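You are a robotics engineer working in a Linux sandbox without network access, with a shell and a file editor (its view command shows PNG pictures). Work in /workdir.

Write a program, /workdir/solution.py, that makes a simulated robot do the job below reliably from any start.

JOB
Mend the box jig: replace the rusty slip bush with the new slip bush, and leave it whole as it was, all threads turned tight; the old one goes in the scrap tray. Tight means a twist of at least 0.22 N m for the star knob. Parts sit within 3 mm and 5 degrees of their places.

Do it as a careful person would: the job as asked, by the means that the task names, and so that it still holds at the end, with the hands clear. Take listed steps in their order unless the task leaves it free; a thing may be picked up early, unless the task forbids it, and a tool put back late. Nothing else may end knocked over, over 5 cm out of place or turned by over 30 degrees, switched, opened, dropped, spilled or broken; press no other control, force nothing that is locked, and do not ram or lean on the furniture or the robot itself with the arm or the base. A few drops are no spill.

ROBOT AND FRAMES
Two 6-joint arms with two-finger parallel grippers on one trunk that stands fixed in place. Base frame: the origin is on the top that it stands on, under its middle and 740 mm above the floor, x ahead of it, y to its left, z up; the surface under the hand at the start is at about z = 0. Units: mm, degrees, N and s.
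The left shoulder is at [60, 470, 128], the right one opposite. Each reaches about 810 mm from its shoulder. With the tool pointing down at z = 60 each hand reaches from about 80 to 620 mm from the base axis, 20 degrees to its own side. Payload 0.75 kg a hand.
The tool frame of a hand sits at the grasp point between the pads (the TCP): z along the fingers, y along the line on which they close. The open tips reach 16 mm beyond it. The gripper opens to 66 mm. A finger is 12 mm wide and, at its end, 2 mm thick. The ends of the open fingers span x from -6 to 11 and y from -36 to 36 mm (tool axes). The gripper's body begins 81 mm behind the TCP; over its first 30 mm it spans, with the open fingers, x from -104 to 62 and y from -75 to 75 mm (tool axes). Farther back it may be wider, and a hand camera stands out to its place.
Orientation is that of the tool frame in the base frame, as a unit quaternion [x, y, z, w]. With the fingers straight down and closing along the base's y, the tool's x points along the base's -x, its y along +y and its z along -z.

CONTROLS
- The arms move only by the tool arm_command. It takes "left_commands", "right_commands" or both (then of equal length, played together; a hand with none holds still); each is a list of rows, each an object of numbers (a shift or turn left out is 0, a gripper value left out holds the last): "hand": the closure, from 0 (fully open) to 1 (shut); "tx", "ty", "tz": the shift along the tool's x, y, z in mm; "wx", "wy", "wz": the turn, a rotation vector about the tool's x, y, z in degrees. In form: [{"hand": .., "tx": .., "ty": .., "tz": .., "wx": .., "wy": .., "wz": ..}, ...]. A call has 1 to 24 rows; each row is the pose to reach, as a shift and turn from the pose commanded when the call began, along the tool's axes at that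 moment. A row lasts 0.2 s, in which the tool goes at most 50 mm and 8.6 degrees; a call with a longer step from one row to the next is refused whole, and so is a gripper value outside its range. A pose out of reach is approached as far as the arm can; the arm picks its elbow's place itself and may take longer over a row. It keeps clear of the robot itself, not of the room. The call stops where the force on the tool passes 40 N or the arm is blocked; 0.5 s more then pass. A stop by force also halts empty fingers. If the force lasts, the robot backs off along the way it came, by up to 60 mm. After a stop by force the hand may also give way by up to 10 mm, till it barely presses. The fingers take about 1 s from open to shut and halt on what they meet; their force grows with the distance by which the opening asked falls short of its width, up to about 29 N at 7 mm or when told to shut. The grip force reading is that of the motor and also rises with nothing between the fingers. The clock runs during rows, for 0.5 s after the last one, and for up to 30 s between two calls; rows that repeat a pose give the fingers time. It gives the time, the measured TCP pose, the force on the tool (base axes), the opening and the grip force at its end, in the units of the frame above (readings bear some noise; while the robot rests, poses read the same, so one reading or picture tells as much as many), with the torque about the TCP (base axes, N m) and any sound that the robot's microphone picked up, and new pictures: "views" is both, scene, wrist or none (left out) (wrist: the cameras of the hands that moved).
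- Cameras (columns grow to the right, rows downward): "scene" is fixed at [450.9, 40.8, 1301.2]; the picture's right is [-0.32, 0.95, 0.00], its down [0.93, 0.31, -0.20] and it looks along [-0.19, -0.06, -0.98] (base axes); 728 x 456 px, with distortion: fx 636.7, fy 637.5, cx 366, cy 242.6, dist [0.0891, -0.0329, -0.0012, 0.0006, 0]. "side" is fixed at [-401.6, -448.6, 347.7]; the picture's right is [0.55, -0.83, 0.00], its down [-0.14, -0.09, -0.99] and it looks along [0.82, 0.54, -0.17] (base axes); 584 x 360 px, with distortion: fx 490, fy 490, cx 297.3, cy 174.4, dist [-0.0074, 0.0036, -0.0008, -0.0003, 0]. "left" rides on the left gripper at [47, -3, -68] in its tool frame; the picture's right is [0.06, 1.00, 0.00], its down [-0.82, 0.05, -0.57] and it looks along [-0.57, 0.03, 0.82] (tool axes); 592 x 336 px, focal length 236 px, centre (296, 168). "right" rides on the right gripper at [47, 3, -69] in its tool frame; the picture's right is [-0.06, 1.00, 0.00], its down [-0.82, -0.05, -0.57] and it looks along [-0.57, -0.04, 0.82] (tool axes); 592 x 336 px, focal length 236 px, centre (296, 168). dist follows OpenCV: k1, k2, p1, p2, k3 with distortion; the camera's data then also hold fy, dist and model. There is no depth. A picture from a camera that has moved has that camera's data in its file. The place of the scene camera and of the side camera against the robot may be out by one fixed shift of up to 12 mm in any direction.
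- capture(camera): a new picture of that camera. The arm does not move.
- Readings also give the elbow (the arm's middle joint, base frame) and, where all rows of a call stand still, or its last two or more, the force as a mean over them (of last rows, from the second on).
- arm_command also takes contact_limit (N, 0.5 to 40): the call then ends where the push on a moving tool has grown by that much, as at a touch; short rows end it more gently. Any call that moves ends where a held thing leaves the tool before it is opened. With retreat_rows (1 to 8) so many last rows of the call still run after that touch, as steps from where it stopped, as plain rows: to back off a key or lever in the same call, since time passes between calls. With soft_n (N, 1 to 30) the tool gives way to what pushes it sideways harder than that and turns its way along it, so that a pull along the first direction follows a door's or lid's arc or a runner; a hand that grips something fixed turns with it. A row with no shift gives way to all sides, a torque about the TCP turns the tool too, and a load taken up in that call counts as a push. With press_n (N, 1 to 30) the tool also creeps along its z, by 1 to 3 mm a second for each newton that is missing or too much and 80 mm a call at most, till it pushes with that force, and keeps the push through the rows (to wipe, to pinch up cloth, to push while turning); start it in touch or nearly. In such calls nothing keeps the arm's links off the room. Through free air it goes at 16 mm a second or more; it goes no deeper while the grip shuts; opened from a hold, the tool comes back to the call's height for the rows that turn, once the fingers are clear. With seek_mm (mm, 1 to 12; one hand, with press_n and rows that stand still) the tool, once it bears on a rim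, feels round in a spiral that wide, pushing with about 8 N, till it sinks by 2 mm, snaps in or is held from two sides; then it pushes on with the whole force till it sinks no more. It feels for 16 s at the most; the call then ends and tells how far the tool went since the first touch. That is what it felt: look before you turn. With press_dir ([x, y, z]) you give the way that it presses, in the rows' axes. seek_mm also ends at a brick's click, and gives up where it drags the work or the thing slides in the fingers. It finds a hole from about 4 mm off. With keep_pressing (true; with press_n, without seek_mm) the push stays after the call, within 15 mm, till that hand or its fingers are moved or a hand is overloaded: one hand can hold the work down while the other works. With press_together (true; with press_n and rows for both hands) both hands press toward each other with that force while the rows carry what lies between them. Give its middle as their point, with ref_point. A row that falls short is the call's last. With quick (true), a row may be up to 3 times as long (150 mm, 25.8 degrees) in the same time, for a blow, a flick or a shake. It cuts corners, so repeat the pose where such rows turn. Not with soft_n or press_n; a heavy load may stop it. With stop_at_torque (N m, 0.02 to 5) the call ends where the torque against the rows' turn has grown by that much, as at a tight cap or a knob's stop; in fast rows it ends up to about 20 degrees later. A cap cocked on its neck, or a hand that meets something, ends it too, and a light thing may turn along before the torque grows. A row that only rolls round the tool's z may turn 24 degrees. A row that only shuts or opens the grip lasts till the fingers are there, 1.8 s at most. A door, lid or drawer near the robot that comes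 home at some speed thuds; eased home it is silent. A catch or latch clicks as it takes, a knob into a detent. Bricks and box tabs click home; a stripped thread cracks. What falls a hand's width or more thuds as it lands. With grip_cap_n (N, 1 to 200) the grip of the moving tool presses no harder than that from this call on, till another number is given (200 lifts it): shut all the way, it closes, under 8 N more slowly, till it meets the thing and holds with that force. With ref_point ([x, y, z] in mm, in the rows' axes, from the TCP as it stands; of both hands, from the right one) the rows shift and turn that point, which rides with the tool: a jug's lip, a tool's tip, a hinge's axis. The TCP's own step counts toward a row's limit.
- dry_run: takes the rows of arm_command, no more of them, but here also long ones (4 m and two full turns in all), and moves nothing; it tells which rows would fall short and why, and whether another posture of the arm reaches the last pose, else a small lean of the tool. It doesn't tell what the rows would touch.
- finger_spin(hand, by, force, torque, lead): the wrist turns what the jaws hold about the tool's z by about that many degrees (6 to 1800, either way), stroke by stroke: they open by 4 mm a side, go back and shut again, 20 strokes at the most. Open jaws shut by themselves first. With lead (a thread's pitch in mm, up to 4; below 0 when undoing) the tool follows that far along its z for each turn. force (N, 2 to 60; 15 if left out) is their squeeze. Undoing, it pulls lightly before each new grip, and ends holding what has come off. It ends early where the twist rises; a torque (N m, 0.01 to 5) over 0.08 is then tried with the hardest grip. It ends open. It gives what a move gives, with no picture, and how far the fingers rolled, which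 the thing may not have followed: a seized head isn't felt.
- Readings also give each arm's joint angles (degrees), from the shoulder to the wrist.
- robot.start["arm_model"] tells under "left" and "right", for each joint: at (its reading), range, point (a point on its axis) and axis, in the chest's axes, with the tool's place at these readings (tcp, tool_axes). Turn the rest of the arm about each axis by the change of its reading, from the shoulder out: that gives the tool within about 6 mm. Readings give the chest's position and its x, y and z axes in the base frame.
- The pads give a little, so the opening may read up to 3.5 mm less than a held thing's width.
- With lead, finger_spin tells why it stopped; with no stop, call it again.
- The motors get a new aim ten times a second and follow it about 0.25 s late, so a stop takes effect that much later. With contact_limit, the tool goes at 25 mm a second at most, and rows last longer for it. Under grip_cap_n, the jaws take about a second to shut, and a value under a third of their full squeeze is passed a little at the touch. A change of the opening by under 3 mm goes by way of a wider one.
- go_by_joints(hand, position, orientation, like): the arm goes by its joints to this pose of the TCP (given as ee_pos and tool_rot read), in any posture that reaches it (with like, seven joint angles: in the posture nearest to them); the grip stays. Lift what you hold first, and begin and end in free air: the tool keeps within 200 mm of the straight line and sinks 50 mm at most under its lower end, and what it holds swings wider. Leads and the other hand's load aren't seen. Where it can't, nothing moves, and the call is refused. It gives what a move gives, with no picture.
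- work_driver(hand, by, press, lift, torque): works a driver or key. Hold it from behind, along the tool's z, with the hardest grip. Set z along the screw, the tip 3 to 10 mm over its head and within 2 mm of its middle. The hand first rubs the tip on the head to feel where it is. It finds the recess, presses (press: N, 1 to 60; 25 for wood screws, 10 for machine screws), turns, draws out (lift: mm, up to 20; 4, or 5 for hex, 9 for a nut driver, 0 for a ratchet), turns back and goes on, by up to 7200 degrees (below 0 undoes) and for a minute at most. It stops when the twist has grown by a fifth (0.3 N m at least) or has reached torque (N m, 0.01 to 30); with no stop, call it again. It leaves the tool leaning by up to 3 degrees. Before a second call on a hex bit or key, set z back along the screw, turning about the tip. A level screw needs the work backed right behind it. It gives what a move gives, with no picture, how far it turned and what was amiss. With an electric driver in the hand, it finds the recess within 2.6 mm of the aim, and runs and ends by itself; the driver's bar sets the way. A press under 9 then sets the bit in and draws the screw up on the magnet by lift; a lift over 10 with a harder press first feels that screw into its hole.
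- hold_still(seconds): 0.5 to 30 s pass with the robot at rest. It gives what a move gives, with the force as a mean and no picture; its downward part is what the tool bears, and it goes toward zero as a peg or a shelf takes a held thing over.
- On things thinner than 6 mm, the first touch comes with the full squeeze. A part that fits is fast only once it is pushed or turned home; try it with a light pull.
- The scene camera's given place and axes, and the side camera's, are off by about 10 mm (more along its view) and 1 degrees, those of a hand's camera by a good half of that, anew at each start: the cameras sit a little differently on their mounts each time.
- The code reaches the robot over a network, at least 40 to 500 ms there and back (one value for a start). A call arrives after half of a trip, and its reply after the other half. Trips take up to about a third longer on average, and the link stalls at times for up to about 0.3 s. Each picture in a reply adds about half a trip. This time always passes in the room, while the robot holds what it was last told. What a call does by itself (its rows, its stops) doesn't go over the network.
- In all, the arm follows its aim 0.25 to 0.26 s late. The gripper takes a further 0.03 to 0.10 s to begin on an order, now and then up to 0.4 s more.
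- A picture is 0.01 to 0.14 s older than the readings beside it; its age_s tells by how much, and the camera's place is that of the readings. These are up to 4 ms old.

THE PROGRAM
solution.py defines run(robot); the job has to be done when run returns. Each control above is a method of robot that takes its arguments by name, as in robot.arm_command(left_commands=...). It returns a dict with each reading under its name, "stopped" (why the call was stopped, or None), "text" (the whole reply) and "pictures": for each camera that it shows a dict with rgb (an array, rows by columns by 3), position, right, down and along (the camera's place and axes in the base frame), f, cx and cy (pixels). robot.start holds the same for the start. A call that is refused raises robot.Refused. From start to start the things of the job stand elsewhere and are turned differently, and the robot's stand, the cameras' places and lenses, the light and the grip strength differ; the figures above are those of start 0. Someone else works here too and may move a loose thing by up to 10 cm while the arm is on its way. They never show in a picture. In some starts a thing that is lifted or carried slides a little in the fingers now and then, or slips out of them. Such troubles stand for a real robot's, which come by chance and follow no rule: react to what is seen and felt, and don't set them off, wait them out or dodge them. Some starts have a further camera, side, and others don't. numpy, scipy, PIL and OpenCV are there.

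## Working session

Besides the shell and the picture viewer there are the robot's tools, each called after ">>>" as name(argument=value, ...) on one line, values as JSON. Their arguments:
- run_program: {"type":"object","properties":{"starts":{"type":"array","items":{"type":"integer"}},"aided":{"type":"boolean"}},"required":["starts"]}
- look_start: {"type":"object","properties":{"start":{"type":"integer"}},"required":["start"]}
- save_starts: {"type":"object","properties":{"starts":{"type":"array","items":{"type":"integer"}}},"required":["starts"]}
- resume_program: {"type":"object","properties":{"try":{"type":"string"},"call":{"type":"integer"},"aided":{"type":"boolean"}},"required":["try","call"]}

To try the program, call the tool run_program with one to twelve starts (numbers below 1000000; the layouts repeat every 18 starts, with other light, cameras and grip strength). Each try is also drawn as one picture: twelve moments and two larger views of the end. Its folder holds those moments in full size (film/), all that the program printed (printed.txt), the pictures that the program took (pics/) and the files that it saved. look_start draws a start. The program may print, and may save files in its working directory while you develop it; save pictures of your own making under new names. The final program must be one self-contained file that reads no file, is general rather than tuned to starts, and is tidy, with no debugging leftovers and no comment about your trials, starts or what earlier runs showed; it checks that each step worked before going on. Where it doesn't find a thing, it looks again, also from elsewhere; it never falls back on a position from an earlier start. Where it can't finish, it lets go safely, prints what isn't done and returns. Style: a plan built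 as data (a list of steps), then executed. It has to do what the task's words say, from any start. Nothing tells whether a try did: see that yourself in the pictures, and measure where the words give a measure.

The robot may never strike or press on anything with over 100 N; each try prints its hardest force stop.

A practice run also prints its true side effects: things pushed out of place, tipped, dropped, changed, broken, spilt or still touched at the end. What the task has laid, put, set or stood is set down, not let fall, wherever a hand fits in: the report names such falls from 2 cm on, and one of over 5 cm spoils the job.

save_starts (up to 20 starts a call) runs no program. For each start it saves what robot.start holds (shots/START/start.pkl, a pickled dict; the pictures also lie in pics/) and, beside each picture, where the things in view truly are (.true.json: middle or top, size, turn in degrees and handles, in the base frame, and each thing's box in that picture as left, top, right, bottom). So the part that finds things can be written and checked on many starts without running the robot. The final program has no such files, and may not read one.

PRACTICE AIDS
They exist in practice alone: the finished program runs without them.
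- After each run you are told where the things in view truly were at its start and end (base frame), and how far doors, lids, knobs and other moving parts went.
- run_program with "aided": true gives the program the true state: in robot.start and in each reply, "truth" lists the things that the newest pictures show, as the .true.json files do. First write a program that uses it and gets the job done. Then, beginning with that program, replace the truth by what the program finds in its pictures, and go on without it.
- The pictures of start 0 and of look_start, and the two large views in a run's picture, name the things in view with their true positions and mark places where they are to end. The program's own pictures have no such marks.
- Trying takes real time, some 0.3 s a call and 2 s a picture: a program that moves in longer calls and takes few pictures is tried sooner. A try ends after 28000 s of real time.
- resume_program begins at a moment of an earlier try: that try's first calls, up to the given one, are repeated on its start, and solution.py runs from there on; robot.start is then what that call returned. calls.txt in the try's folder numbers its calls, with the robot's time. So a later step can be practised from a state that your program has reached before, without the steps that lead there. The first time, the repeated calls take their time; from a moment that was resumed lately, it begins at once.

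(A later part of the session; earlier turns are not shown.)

```bash
cd /workdir; grep -n "STATE" runs/010_start10/dbg.txt; awk '/STATE 3/,0' runs/010_start10/dbg.txt | cut -c1-200 | head -260
```

```text
1:STATE 0 after call 0
11:STATE 1 after call 5
148:STATE 2 after call 94
167:STATE 3 after call 101
211:STATE 4 after call 117
218:STATE 5 after call 120
278:STATE 6 after call 145
428:STATE 6 after call 229
494:STATE 7 after call 260
555:STATE 8 after call 291
627:STATE 8 after call 320
681:STATE 9 after call 346
806:STATE 10 after call 435
STATE 3 after call 101
set_aside keeper bar 
  fetch keeper bar _ 
    choose keeper bar ([-161.2  -54.5    0.   -20.6    0. ],[-161.8 -114.5    0.    44.4    0. ],[-151.7   -6.6    0.   -20.6    0. ],[-203.4  -78.1    0.   -20.6    0. ]..)  => (right,v[-316.5   16.1
    pick keeper bar v[-316.5   16.1   18.    89.4    0. ] [ 0.  0. 80. -0.  0.] 
      set_fingers 38  => #102 r v[-118.4  -84.4   63.1  180.     1. ] op 38.4 F[0.2, -0.3, -2.4] Tz 0.02
      travel v[  0.   3. 130.  90.   0.] 
        move v[-118.4  -84.4  150.   180.     1. ] v[  0.   3. 150.  90.   0.] v[  0.   3. 130.  90.   0.]  => #103 r v[  0.8   2.2 128.4  89.8   0.2] op 38.4 F[1.2, 1.9, 1.4] Tz 0.0
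      sight keeper bar 
        pic 14 #104
        learn [ 0.03  0.36 -0.01  0.    0.23  0.18] (0.92, 326)
      => True [-0.   0.2 79.3 -0.   0.2] TRUE ([0.0, 0.0, 85.0], -90.0, 0)
      move v[  0.    3.2 121.3  90.    0.2] pace=12 => #105 r v[ -0.6   3.  120.7  90.    0.1] op 38.4 F[0.4, 1.3, 1.4] Tz 0.0
      sight keeper bar 
        pic 15 #106
        learn [ 0.1  -0.07 -0.02 -0.03  0.1  -0.04] (0.94, 319)
      => True [-0.1  0.2 79.5 -0.   0.6] TRUE ([0.0, 0.0, 85.0], -90.0, 0)
      move v[ 0.1  3.1 97.5 90.   0.6] pace=12 => #107 r v[ 0.   3.4 98.3 89.8  0.5] op 38.4 F[1.1, 1.5, 2.6] Tz -0.06
      set_fingers 0  => #108 r v[ 0.   3.3 96.3 89.8  0.4] op 22.0 F[0.5, 3.2, 7.7] Tz 0.0
      lift_out keeper bar v[-316.5   16.3   16.8   89.2    0.2] 
        move v[  0.    3.3 128.3  89.8   0.4] pace=4 free=False => #109 r v[ -0.6   2.4 121.2  90.    1.1] op 22.0 F[-0.4, 0.0, -5.6] Tz 0.0
        feel_grip  
          pic 16 #110
          fit feel_grip (0.93, 199)
        => held [ 3.39  0.   16.46 -0.1   0.15 89.92] at [ -0.8  -1.2 104.8   0.1   1.3] TRUE ([-1.0, -1.0, 110.0], -90.0, 1)
    => True
  set_down ([-161.2  -54.5    0.   -20.6    0. ],[-161.8 -114.5    0.    44.4    0. ],[-151.7   -6.6    0.   -20.6    0. ],[-203.4  -78.1    0.   -20.6    0. ]..) 
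    carry_over ([-161.2  -54.5    0.   -20.6    0. ],[-161.8 -114.5    0.    44.4    0. ],[-151.7   -6.6    0.   -20.6    0. ],[-203.4  -78.1    0.   -20.6    0. ]..) 40 
      travel v[-150.5   -3.4   56.5   69.3    0.2] 
        move v[ -0.6   2.4 141.2  90.    1.1] v[-150.5   -3.4  141.2   69.3    0.2] v[-150.5   -3.4   56.5   69.3    0.2]  => #111 r v[-150.7   -3.3   53.6   69.     0.1] op 22.0 F[0.4, 0.5, -1.5] Tz 
      feel_grip  
        pic 17 #112
        fit feel_grip (0.92, 196)
      => held [ 3.41  0.04 16.43 -0.38  0.44 89.92] at [-152.    -6.5   37.2  -20.9    0.4] TRUE ([-152.0, -4.0, 43.0], -111.0, 1)
    move v[-150.6   -3.4   24.4   69.3    0.5] pace=12 => #113 r v[-150.4   -2.9   22.6   69.3    0.8] op 22.0 F[0.2, 1.0, -1.1] Tz -0.02
    move v[-150.6   -3.4   14.4   69.3    0.5] pace=2.50 free=False => #114 r v[-150.5   -3.5   16.1   69.4    0.6] op 22.0 F[-0.7, -0.8, 9.7] Tz 0.02
    let_go 45 
      set_fingers 38  => #115 r v[-147.9   -3.7   15.4   69.3    0.8] op 37.6 F[1.4, -1.5, 8.8] Tz 0.11
      move v[-147.9   -3.7   60.4   69.3    0.8] pace=10 => #116 r v[-147.5   -4.7   58.2   69.     0.9] op 38.0 F[-0.6, 0.2, -2.8] Tz -0.02
    sight keeper bar 
      pic 18 #117
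      learn [-1.3   1.12 -0.55  0.43 -0.31  0.26] (0.87, 115)
      search keeper bar (0.92,[-152.2   -4.9   -1.7  -20.2    0.2])
    => True [-152.2   -4.9   -1.7  -20.2    0.2] TRUE ([-152.0, -4.0, 5.0], -110.0, 0)
STATE 4 after call 117
find_rusty  
  set_fingers 66.00  => #118 r v[-148.9   -3.    59.4   69.3    0.8] op 65.7 F[-0.4, 1.8, -2.2] Tz -0.02
  travel v[-10.    0.1 150.   -0.6   0. ] 
    move v[-148.9   -3.   150.    69.3    0.8] v[-10.    0.1 150.   -0.6   0. ] v[-10.    0.1 150.   -0.6   0. ]  => #119 r v[ -9.9   0.1 149.1  -0.3   0.1] op 65.7 F[-2.7, -4.8, -2.0] Tz 0.01
  pic 19 #120
  learn [ 1.38 -1.03  0.29 -0.18  0.28 -0.32] (0.85, 529)
STATE 5 after call 120
scrap  
  fetch rusty slip bush _ 
    choose rusty slip bush ([-29.6 270.7   4.   -0.3   0.3],[-29.8 240.7   4.1  -0.3   0.3],[-29.5 300.7   3.9  -0.3   0.3],[-44.8 235.8   4.1  -0.3   0.3]..)  => (left,v[-311.9   13.    34.7   -0.6  
    travel v[  -1.7 -490.1  288.     9.4    0. ] right 
      move v[-29.5 -40.8 288.   -0.6   0.4] v[  -1.7 -490.1  288.     9.4    0. ] v[  -1.7 -490.1  288.     9.4    0. ]  => #121 r v[  -3.3 -489.5  288.6    9.6    0.3] op 65.7 F[-3.0, 1.3, -3.1] Tz -
    pic 20 #122
    find_mount   => True
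    travel v[-41.6  45.1 230.   -0.6   0. ] 
      move v[  9.7 510.6 290.8 -10.8   0.4] v[-49.4  61.3 290.8  -0.6   0. ] v[-41.6  45.1 230.   -0.6   0. ]  => #123 l v[-42.7  43.7 230.3  -0.5   0. ] op 66.1 F[0.0, -2.1, 2.3] Tz -0.01
    pic 21 #124
    learn [-6.59 11.22  1.16 -1.21  2.31 -2.38] (0.96, 590)
    pick rusty slip bush v[-311.9   13.    34.7   -0.6   12. ] [  0. -32.  44.  75.   0.] 
      set_fingers 39  => #125 l v[-49.2  54.7 228.6  -2.9   2.6] op 39.1 F[1.5, -1.7, 2.4] Tz 0.02
      travel v[  1.2 -27.6 108.7  75.   12. ] 
        move v[-49.2  54.7 228.6  -2.9   2.6] v[-15.9   4.1 228.6  75.   12. ] v[  1.2 -27.6 108.7  75.   12. ]  => #126 l v[  0.1 -25.9 105.8  74.9  11.9] op 39.1 F[0.7, -1.3, 1.9] Tz -0.03
      sight rusty slip bush 
        pic 22 #127
        learn [ 1.2   1.79 -1.11  0.26 -0.53  0.13] (0.79, 392)
      => True [  0.1 -31.7  44.6  -0.    0.6] TRUE ([0.0, -32.0, 62.0], -90.0, 0)
      move v[  1.4 -27.6 103.4  75.   11.4] pace=12 => #128 l v[  0.3 -26.  100.1  75.   11.1] op 39.1 F[-4.9, 9.0, -1.5] Tz 0.01
      move v[  1.4 -27.6 103.4  75.   11.4] pace=12 => #129 l v[  0.5 -27.   99.9  75.   11.1] op 39.1 F[-4.6, 8.5, -1.2] Tz 0.01
      move v[  1.4 -27.6 103.4  75.   11.4] pace=12 => #130 l v[  1.7 -29.  108.2  75.2  12.1] op 39.1 F[2.9, -2.9, -1.0] Tz 0.01
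      move v[  1.4 -27.6 103.4  75.   11.4] pace=12 => #131 l v[  1.2 -28.  104.1  75.2  11.5] op 39.1 F[-0.8, 1.3, 0.5] Tz -0.05
      sight rusty slip bush 
        pic 23 #132
        learn [-0.29  0.35 -0.31  0.03 -0.08 -0.  ] (0.79, 399)
      => True [  0.1 -31.5  44.5   0.    0.7] TRUE ([0.0, -32.0, 62.0], -90.0, 0)
      move v[  1.4 -27.5  79.2  75.1  11.4] pace=12 => #133 l v[  1.6 -27.8  76.8  75.4  11. ] op 38.8 F[-0.1, -0.8, 8.4] Tz 0.03
      move v[  1.4 -27.5  79.2  75.1  11.4] pace=12 => #134 l v[  1.9 -27.4  79.3  75.   11.7] op 39.1 F[4.3, -9.3, 1.3] Tz 0.0
      set_fingers 0  => #135 l v[  1.5 -27.4  79.7  75.   11.6] op 22.8 F[3.1, -4.1, -0.2] Tz 0.02
      lift_out rusty slip bush v[-311.9   13.    35.2   -0.7   12.2] 
        move v[  1.5 -27.4 109.7  75.   11.6] pace=4 free=False => #136 l v[  1.6 -26.9 110.3  75.2  11.9] op 22.8 F[-0.4, 0.5, -3.9] Tz 0.0
        feel_grip  
          pic 24 #137
          learn [ 0.23  0.32  0.47 -0.07  0.07  0.01] (0.81, 307)
          fit feel_grip (0.74, 42)
        => held [ -3.05  -0.02  36.29  -0.01 -12.08  -0.09] at [  0.6 -30.9  74.7  75.2   0.3] TRUE ([0.0, -32.0, 93.0], -89.0, 0)
    => True
  set_down ([-29.6 270.7   4.   -0.3   0.3],[-29.8 240.7   4.1  -0.3   0.3],[-29.5 300.7   3.9  -0.3   0.3],[-44.8 235.8   4.1  -0.3   0.3]..) 
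    carry_over ([-29.6 270.7   4.   -0.3   0.3],[-29.8 240.7   4.1  -0.3   0.3],[-29.5 300.7   3.9  -0.3   0.3],[-44.8 235.8   4.1  -0.3   0.3]..) 40 
      travel v[-27.5 266.9  80.1 -60.3  11.7] 
        move v[ -5.6 -13.5 185.8  75.2  12. ] v[-27.5 266.9 185.8 -60.3  11.7] v[-27.5 266.9  80.1 -60.3  11.7]  => #139 l v[-28.  266.8  81.2 -60.3  11.6] op 22.8 F[-0.1, -0.7, 0.9] Tz -0.02
      feel_grip  
        pic 25 #140
        fit look (0.55, 57)
        fit look (0.56, 59)
        fit feel_grip (0.76, 44)
      => held [ -3.23   0.05  36.19  -0.11 -12.11  -0.09] at [-29.9 270.4  45.1 -60.2   0.5] TRUE ([-30.0, 269.0, 62.0], 135.0, 1)
    move v[-27.6 267.   48.1 -60.4  11.8] pace=12 => #141 l v[-27.  266.5  48.1 -60.1  11.6] op 22.8 F[-0.4, -1.2, 1.7] Tz 0.03
    move v[-27.6 267.   38.1 -60.4  11.8] pace=2.50 free=False => #142 l v[-26.9 266.8  41.1 -60.1  11.7] op 22.8 F[0.1, 0.8, 14.0] Tz 0.03
    let_go 45 
      set_fingers 39  => #143 l v[-27.2 267.   38.4 -60.3  11.8] op 38.8 F[-0.2, 0.2, 2.2] Tz 0.01
      move v[-27.2 267.   83.4 -60.3  11.8] pace=10 => #144 l v[-27.1 266.7  81.8 -60.3  12. ] op 38.8 F[-0.3, -0.6, -2.3] Tz 0.0
    sight rusty slip bush 
      pic 26 #145
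      fit look (0.64, 81)
      fit look (0.65, 82)
      search rusty slip bush (0.98,[-28.6 270.2   5.3 -67.3   0.2])
    => True [-28.6 270.2   5.3 -67.3   0.2] TRUE ([-29.0, 268.0, 22.0], 135.0, 0)
STATE 6 after call 145
fit new slip bush 
  fetch new slip bush _ 
    choose new slip bush ([  0. -32.  44.  -0.   0.])  => (right,v[-313.5   13.1   35.5   -0.6    0. ],[-164.4 -186.1    0.1   71.2    0.1]) tool v[-163.4 -183.2   35.6   71.2    0.1]
    travel v[  8.5 509.9 288.  -10.6   0. ] left 
      move v[-27.1 266.7 288.  -60.3  12. ] v[  8.5 509.9 288.  -10.6   0. ] v[  8.5 509.9 288.  -10.6   0. ]  => #146 l v[  6.3 510.7 288.3 -10.6   0.3] op 38.8 F[1.8, -0.8, 1.7] Tz 0.02
    pick new slip bush v[-313.5   13.1   35.5   -0.6    0. ] [-164.4 -186.1    0.1   71.2    0.1] 
      set_fingers 66.00  => #147 r v[  -1.  -490.6  289.6    9.5    0.5] op 65.7 F[-1.1, -0.4, 0.0] Tz 0.0
      travel v[-163.4 -183.2  100.6   71.2    0.1] 
        move v[  -1.  -490.6  289.6    9.5    0.5] v[-163.4 -183.2  289.6   71.2    0.1] v[-163.4 -183.2  100.6   71.2    0.1]  => #148 r v[-162.8 -182.5  103.2   71.3    0.6] op 65.7 F[-0.3, 0.3, 1.8
      sight new slip bush 
        pic 27 #149
        fit look (0.56, 219)
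        learn [-4.83  0.76  2.55 -0.31  0.58 -0.06] (0.95, 379)
        search new slip bush (0.84,[-168.2 -187.8    1.    -6.5    0.2])
      => True [-168.2 -187.8    1.    -6.5    0.2] TRUE ([-166.0, -187.0, 18.0], 101.0, 0)
      set_fingers 39  => #150 r v[-167.9 -182.2  104.8   71.3    0.1] op 38.8 F[0.8, -1.0, 1.1] Tz 0.01
      move v[-167.2 -184.9   60.5   71.5    0.2] pace=12 => #151 r v[-167.3 -184.7   62.3   71.4    0. ] op 38.8 F[-0.8, 0.6, 2.4] Tz -0.02
      sight new slip bush 
        pic 28 #152
        search new slip bush (0.62,[-167.4 -188.5    1.8    6.4    0.1])
      => True [-167.4 -188.5    1.8    6.4    0.1] TRUE ([-166.0, -187.0, 18.0], 101.0, 0)
      move v[-166.4 -185.7   37.3   71.4    0.1] pace=12 => #153 r v[-165.4 -185.8   38.7   71.3    0.4] op 38.8 F[0.0, -0.1, 2.1] Tz -0.02
      move v[-166.4 -185.7   37.3   71.4    0.1] pace=12 => #154 r v[-166.4 -185.8   36.8   71.5    0.2] op 38.8 F[-0.2, -4.0, -0.1] Tz 0.02
      set_fingers 0  => #155 r v[-166.7 -185.4   36.9   71.5    0.2] op 22.8 F[-0.2, -2.4, 0.2] Tz 0.03
      lift_out new slip bush v[-313.3   13.4   35.2   -0.5    0.2] 
        move v[-166.7 -185.4   66.9   71.5    0.2] pace=4 free=False => #156 r v[-167.7 -186.1   65.3   71.7    0.4] op 22.8 F[0.0, -0.4, -4.1] Tz 0.02
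        feel_grip  
          pic 29 #157
          fit feel_grip (0.59, 38)
          fit feel_grip (0.53, 33)
        => held [-15.64  -0.45  43.92  -0.07 -18.61   0.08] at [-162.6 -171.6   21.3   71.5   18.3] TRUE ([-167.0, -187.0, 46.0], 102.0, 0)
    => True
  put_in new slip bush 
    carry_over ([  0. -32.  44.  -0.   0.]) 38 
      travel v[  0.  -31.1 128.6 -59.9  18.6] 
        move v[-167.7 -186.1  173.6   71.7    0.4] v[  0.  -31.1 173.6 -59.9  18.6] v[  0.  -31.1 128.6 -59.9  18.6]  => #159 r v[  1.2 -30.7 126.7 -59.8  18.4] op 22.8 F[-0.2, 0.5, 1.3] Tz 0.03
      feel_grip  
        pic 30 #160
        learn [ 0.89  0.05 -1.7  -0.2  -0.71  0.31] (0.85, 225)
        fit feel_grip (0.57, 36)
        fit feel_grip (0.58, 37)
      => held [-16.39  -0.71  45.62  -0.03 -18.29   0.16] at [  2.6 -32.1  76.5 -59.7   0.6] TRUE ([-2.0, -24.0, 112.0], -29.0, 18)
    move v[ -0.  -30.6 119.5 -59.8  18.3] pace=8 => #161 r v[  0.9 -31.1 118.4 -59.7  18.1] op 22.8 F[1.1, 1.2, 1.1] Tz 0.02
    move v[ -0.  -30.6 119.5 -59.8  18.3] pace=8 => #162 r v[  0.1 -30.5 118.6 -59.8  18.3] op 22.8 F[2.6, 2.7, -2.1] Tz 0.01
    feel_grip  
      pic 31 #163
      learn [ 0.05  0.16  0.08  0.03 -0.19  0.08] (0.8, 210)
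      fit feel_grip (0.61, 38)
    => held [-15.9   -1.02  44.54   0.09 -18.42   0.26] at [ -0.1 -31.9  71.4 -59.9   0.2] TRUE ([-4.0, -24.0, 105.0], -29.0, 19)
    move v[  0.3 -30.7 112.3 -59.7  18.4] pace=3 => #164 r v[ -0.2 -30.9 110.8 -59.7  18.4] op 22.8 F[0.0, 0.6, 0.7] Tz 0.02
    move v[  0.3 -30.7 112.3 -59.7  18.4] pace=3 => #165 r v[ -0.3 -30.7 111.9 -59.7  18.6] op 22.8 F[3.5, 4.6, -1.1] Tz 0.02
    move v[  0.3 -30.7 112.3 -59.7  18.4] pace=3 => #166 r v[  0.1 -31.2 110.6 -59.7  18.4] op 22.8 F[-4.8, -5.1, -2.1] Tz -0.02
    move v[  0.3 -30.7 112.3 -59.7  18.4] pace=3 => #167 r v[  0.4 -30.2 112.6 -59.6  18.5] op 22.8 F[0.0, -0.5, -3.2] Tz -0.03
    move v[  0.3 -30.7 112.3 -59.7  18.4] pace=3 => #168 r v[ -0.1 -30.  112.8 -59.6  18.3] op 22.8 F[4.5, 4.8, -0.2] Tz 0.02
    move v[  0.3 -30.7 112.3 -59.7  18.4] pace=3 => #169 r v[  0.3 -30.1 112.5 -59.8  18.4] op 22.8 F[3.2, 5.1, -0.4] Tz 0.03
    move v[  0.3 -30.7 112.3 -59.7  18.4] pace=3 => #170 r v[  0.1 -30.4 112.2 -59.7  18.6] op 22.8 F[-0.9, -0.5, 0.2] Tz -0.05
    move v[  0.3 -30.7 105.3 -59.7  18.4] pace=1.50 free=False => #171 r v[ -0.4 -31.5 105.5 -59.9  18.4] op 22.8 F[0.3, 0.9, 0.0] Tz 0.0
    move v[  0.3 -30.7  89.8 -59.7  18.4] pace=2.50 free=False => #172 r v[  1.  -30.1  94.1 -60.1  18.5] op 22.8 F[-0.2, -0.9, 10.3] Tz 0.05
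    move v[  1.  -30.1 118.3 -60.1  18.5] pace=4 free=False => #173 r v[  0.5 -30.3 117.1 -60.2  18.6] op 22.8 F[0.2, 0.7, -2.4] Tz -0.04
    feel_grip  
      pic 32 #174
      learn [-0.06  0.3   0.37 -0.03  0.08 -0.05] (0.81, 212)
      fit feel_grip (0.6, 37)
      fit feel_grip (0.62, 39)
    => held [-15.19  -1.28  44.08   0.16 -18.04   0.33] at [ -0.4 -30.8  70.9 -60.6   0.6] TRUE ([-3.0, -23.0, 104.0], -29.0, 19)
    move v[  0.6 -30.8 111.6 -59.6  18. ] pace=3 => #175 r v[  0.  -30.8 110.  -59.9  17.9] op 22.8 F[-0.8, -0.9, 0.5] Tz 0.01
    move v[  0.6 -30.8 111.6 -59.6  18. ] pace=3 => #176 r v[  0.6 -31.6 110.  -59.8  18. ] op 22.8 F[2.9, 3.7, -1.6] Tz -0.03
    move v[  0.6 -30.8 111.6 -59.6  18. ] pace=3 => #177 r v[  1.  -31.2 111.4 -59.6  17.9] op 22.8 F[0.3, 0.7, -2.3] Tz -0.02
    move v[  0.6 -30.8 111.6 -59.6  18. ] pace=3 => #178 r v[  1.3 -31.2 111.8 -59.7  18. ] op 22.8 F[3.1, 5.1, -0.6] Tz 0.03
    move v[  0.6 -30.8 111.6 -59.6  18. ] pace=3 => #179 r v[  0.8 -31.7 111.1 -59.7  18. ] op 22.8 F[-2.0, -4.5, -0.6] Tz -0.01
    move v[  0.6 -30.8 111.6 -59.6  18. ] pace=3 => #180 r v[  0.9 -31.5 111.2 -59.7  18. ] op 22.8 F[-2.6, -3.4, -0.8] Tz 0.01
    move v[  0.6 -30.8 111.6 -59.6  18. ] pace=3 => #181 r v[  0.9 -31.3 111.2 -59.6  18. ] op 22.8 F[-3.6, -2.7, -1.0] Tz 0.0
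    move v[  0.6 -30.8 104.6 -59.6  18. ] pace=1.50 free=False => #182 r v[  0.5 -31.1 104.2 -59.8  18. ] op 22.8 F[0.1, 0.1, 1.2] Tz 0.05
    move v[  0.6 -30.8  89.1 -59.6  18. ] pace=2.50 free=False => #183 r v[  0.6 -30.3  94.1 -60.   18.4] op 22.8 F[1.1, -2.6, 15.2] Tz 0.1
    move v[  0.6 -30.3 117.6 -60.   18.4] pace=4 free=False => #184 r v[ -1.2 -30.1 116.6 -59.7  18.6] op 22.8 F[-0.9, -1.1, -3.8] Tz -0.06
    move v[  0.6 -30.8 117.6 -59.6  18. ] pace=8 => #185 r v[ -0.  -31.  117.4 -59.6  18.1] op 22.8 F[-2.0, -3.0, -1.2] Tz -0.02
    move v[  0.6 -30.8 117.6 -59.6  18. ] pace=8 => #186 r v[  0.2 -31.  117.4 -59.6  18.1] op 22.8 F[-2.1, -3.2, -1.4] Tz -0.03
    feel_grip  
      pic 33 #187
      learn [ 0.04  0.06 -0.29 -0.09  0.    0.06] (0.82, 210)
      fit feel_grip (0.61, 38)
    => held [-14.66  -1.08  42.75   0.02 -18.91   0.28] at [ -0.2 -32.   71.9 -59.9   0.9] TRUE ([-4.0, -25.0, 104.0], -29.0, 17)
    move v[  0.9 -31.5 110.2 -59.7  18.9] pace=3 => #188 r v[  0.6 -32.1 109.2 -59.7  18.7] op 22.8 F[0.6, 1.2, 1.6] Tz 0.03
    move v[  0.9 -31.5 110.2 -59.7  18.9] pace=3 => #189 r v[  1.5 -32.3 111.4 -59.5  18.9] op 22.8 F[-0.1, 0.7, -3.4] Tz -0.02
    move v[  0.9 -31.5 110.2 -59.7  18.9] pace=3 => #190 r v[  1.6 -31.2 111.7 -59.5  19. ] op 22.8 F[-1.6, -3.3, -0.4] Tz 0.06
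    move v[  0.9 -31.5 110.2 -59.7  18.9] pace=3 => #191 r v[  0.8 -31.8 108.8 -59.9  18.9] op 22.8 F[-0.6, -1.1, 0.5] Tz -0.04
    move v[  0.9 -31.5 110.2 -59.7  18.9] pace=3 => #192 r v[  0.3 -31.8 109.7 -59.8  18.9] op 22.8 F[0.6, 0.6, -4.2] Tz -0.01
    move v[  0.9 -31.5 110.2 -59.7  18.9] pace=3 => #193 r v[  0.5 -31.5 110.4 -59.8  18.9] op 22.8 F[-1.8, -3.5, -1.0] Tz -0.01
    move v[  0.9 -31.5 110.2 -59.7  18.9] pace=3 => #194 r v[  0.6 -31.4 110.5 -59.8  18.9] op 22.8 F[-3.0, -2.6, 0.1] Tz -0.04
    move v[  0.9 -31.5 103.2 -59.7  18.9] pace=1.50 free=False => #195 r v[  0.7 -31.  104.1 -59.6  19. ] op 22.8 F[0.9, 0.7, 1.4] Tz 0.02
    move v[  0.9 -31.5  87.7 -59.7  18.9] pace=2.50 free=False => #196 r v[  1.1 -31.3  93.8 -59.6  19.1] op 22.8 F[-0.9, -3.5, 8.3] Tz 0.03
    move v[  1.1 -31.3 116.2 -59.6  19.1] pace=4 free=False => #197 r v[  1.4 -31.  116.4 -59.4  19.3] op 22.8 F[-0.4, 0.1, -3.2] Tz -0.04
    move v[  0.9 -31.5 116.2 -59.7  18.9] pace=8 => #198 r v[  1.3 -31.8 115.5 -59.7  18.9] op 22.8 F[-3.0, -3.0, -0.5] Tz -0.02
    feel_grip  
      pic 34 #199
      learn [-0.1  -0.14  0.36  0.06 -0.11 -0.03] (0.82, 207)
      fit feel_grip (0.61, 38)
    => held [-14.78  -0.65  43.56  -0.09 -18.33   0.16] at [  0.6 -32.1  69.9 -59.8   0.6] TRUE ([-3.0, -25.0, 103.0], -29.0, 18)
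    move v[  0.4 -31.4 111.  -59.9  18.3] pace=3 => #200 r v[  0.8 -31.5 110.  -59.8  18.4] op 22.8 F[0.7, 0.6, 1.0] Tz 0.04
    move v[  0.4 -31.4 111.  -59.9  18.3] pace=3 => #201 r v[  0.2 -32.4 110.2 -59.8  18.2] op 22.8 F[2.6, 2.3, -1.3] Tz -0.03
    move v[  0.4 -31.4 111.  -59.9  18.3] pace=3 => #202 r v[ -0.  -32.4 110.6 -59.8  18.2] op 22.8 F[1.3, 2.0, -1.8] Tz -0.08
    move v[  0.4 -31.4 111.  -59.9  18.3] pace=3 => #203 r v[  0.6 -31.7 111.4 -59.8  18.3] op 22.8 F[3.5, 4.2, -0.7] Tz 0.03
    move v[  0.4 -31.4 111.  -59.9  18.3] pace=3 => #204 r v[ -0.2 -31.6 111.1 -59.8  18.2] op 22.8 F[-3.8, -4.8, -1.5] Tz -0.02
    move v[  0.4 -31.4 111.  -59.9  18.3] pace=3 => #205 r v[  0.3 -31.1 110.9 -60.   18.3] op 22.8 F[-1.4, -1.3, 0.2] Tz 0.03
    move v[  0.4 -31.4 104.  -59.9  18.3] pace=1.50 free=False => #206 r v[  0.5 -31.2 105.4 -59.9  18.4] op 22.8 F[0.9, 1.1, 0.8] Tz 0.03
    move v[  0.4 -31.4  88.5 -59.9  18.3] pace=2.50 free=False => #207 r v[  2.1 -29.4  94.2 -60.2  19. ] op 22.8 F[0.1, -0.6, 14.2] Tz 0.06
    move v[  2.1 -29.4 117.  -60.2  19. ] pace=4 free=False => #208 r v[  2.5 -29.7 116.9 -60.3  19.1] op 22.8 F[-0.8, -0.4, -3.5] Tz -0.02
    move v[  0.4 -31.4 117.  -59.9  18.3] pace=8 => #209 r v[  0.9 -30.3 118.4 -59.7  18.4] op 22.8 F[1.6, 1.7, -1.7] Tz -0.06
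    move v[  0.4 -31.4 117.  -59.9  18.3] pace=8 => #210 r v[ -0.2 -31.2 117.5 -59.9  18.4] op 22.8 F[0.5, 1.9, 1.5] Tz 0.03
    move v[  0.4 -31.4 117.  -59.9  18.3] pace=8 => #211 r v[ -0.1 -31.4 115.4 -60.1  18.3] op 22.8 F[-0.3, -1.0, 0.2] Tz 0.0
    move v[  0.4 -31.4 117.  -59.9  18.3] pace=8 => #212 r v[  0.9 -31.7 115.3 -60.1  18.1] op 22.8 F[3.3, 3.4, -1.7] Tz -0.03
    move v[  0.4 -31.4 117.  -59.9  18.3] pace=8 => #213 r v[  0.7 -31.8 116.  -60.1  18.1] op 22.8 F[0.4, -0.5, -4.0] Tz -0.05
    feel_grip  
      pic 35 #214
      learn [ 0.24  0.07 -0.04 -0.06  0.02  0.12] (0.84, 210)
      fit feel_grip (0.61, 38)
    => held [-14.13  -0.83  42.12  -0.07 -18.72   0.22] at [  0.3 -32.5  71.5 -60.2   0.7] TRUE ([-3.0, -26.0, 103.0], -29.0, 17)
    move v[  0.8 -31.7 109.4 -59.8  18.7] pace=3 => #215 r v[  0.3 -31.  110.5 -59.8  18.7] op 22.8 F[0.6, 1.2, 1.2] Tz 0.02
    move v[  0.8 -31.7 109.4 -59.8  18.7] pace=3 => #216 r v[  0.5 -31.7 109.2 -59.9  18.7] op 22.8 F[0.6, 1.8, 0.3] Tz 0.02
    move v[  0.8 -31.7 109.4 -59.8  18.7] pace=3 => #217 r v[  0.4 -31.6 108.9 -59.9  18.6] op 22.8 F[-1.0, -1.6, -0.5] Tz 0.03
    move v[  0.8 -31.7 109.4 -59.8  18.7] pace=3 => #218 r v[  1.1 -31.3 109.3 -59.7  18.7] op 22.8 F[2.6, 2.9, -2.2] Tz -0.03
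    move v[  0.8 -31.7 109.4 -59.8  18.7] pace=3 => #219 r v[  1.1 -31.5 109.5 -59.7  18.7] op 22.8 F[2.8, 2.8, -2.5] Tz -0.03
    move v[  0.8 -31.7 102.4 -59.8  18.7] pace=1.50 free=False => #220 r v[ -0.  -31.8 103.2 -59.6  18.8] op 22.8 F[0.0, 0.1, 2.0] Tz 0.05
    move v[  0.8 -31.7  86.9 -59.8  18.7] pace=2.50 free=False => #221 r v[  1.6 -31.4  93.8 -59.8  19.4] op 22.8 F[0.0, -3.4, 15.9] Tz 0.07
    move v[  1.6 -31.4 115.4 -59.8  19.4] pace=4 free=False => #222 r v[  1.3 -31.5 114.6 -59.9  19.4] op 22.8 F[0.0, 0.5, -3.2] Tz -0.01
  !! put_in Trouble('the new slip bush does not go into its place')
!! fit Trouble('the new slip bush does not go into its place')
PRINT Trying to fit the new bush: the new slip bush does not go into its place.
recover  
  set_down ([112.3  -9.3   0.   -0.6   0. ],[109.8  35.7   0.   -0.6   0. ],[110.2  83.7   0.   -0.6   0. ],[  89.7 -168.1    0.    -0.6    0. ]..) 
    carry_over ([112.3  -9.3   0.   -0.6   0. ],[109.8  35.7   0.   -0.6   0. ],[110.2  83.7   0.   -0.6   0. ],[  89.7 -168.1    0.    -0.6    0. ]..) 40 
      travel v[  90.5 -168.4   84.4 -105.4   18.7] 
        move v[  1.3 -31.5 159.6 -59.9  19.4] v[  90.5 -168.4  159.6 -105.4   18.7] v[  90.5 -168.4   84.4 -105.4   18.7]  => #223 r v[  90.7 -168.6   87.3 -105.    18.8] op 22.8 F[0.1, -0.2, 0.4] Tz 
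      feel_grip  
        pic 36 #224
        learn [-0.1   0.96  1.2  -0.29 -0.69 -0.21] (0.74, 133)
        fit feel_grip (0.54, 33)
        fit feel_grip (0.65, 40)
      => held [-14.72  -0.18  43.11  -0.28 -19.06   0.04] at [  91.1 -167.8   43.  -105.3    1.1] TRUE ([92.0, -160.0, 72.0], -74.0, 16)
    move v[  90.  -168.3   53.5 -105.6   19.1] pace=12 => #225 r v[  89.9 -168.8   53.3 -105.7   19. ] op 22.8 F[0.1, -0.5, -0.3] Tz -0.03
    move v[  90.  -168.3   43.5 -105.6   19.1] pace=2.50 free=False => #226 r v[  90.7 -168.2   44.5 -105.9   19. ] op 22.8 F[0.4, 1.2, 1.4] Tz 0.07
    let_go 45 
      set_fingers 39  => #227 r v[  90.7 -167.7   44.5 -105.7   19.4] op 38.8 F[-0.8, -0.5, 0.7] Tz -0.04
      move v[  90.7 -167.7   89.5 -105.7   19.4] pace=10 => #228 r v[  90.4 -167.    89.4 -106.    19.7] op 38.8 F[0.0, -0.3, -3.4] Tz -0.02
    sight new slip bush 
      pic 37 #229
      learn [-0.39  0.4   0.3  -0.29 -0.15 -0.13] (0.79, 131)
      search new slip bush (0.98,[  94.3 -155.1   -0.1   -3.9    0. ])
```

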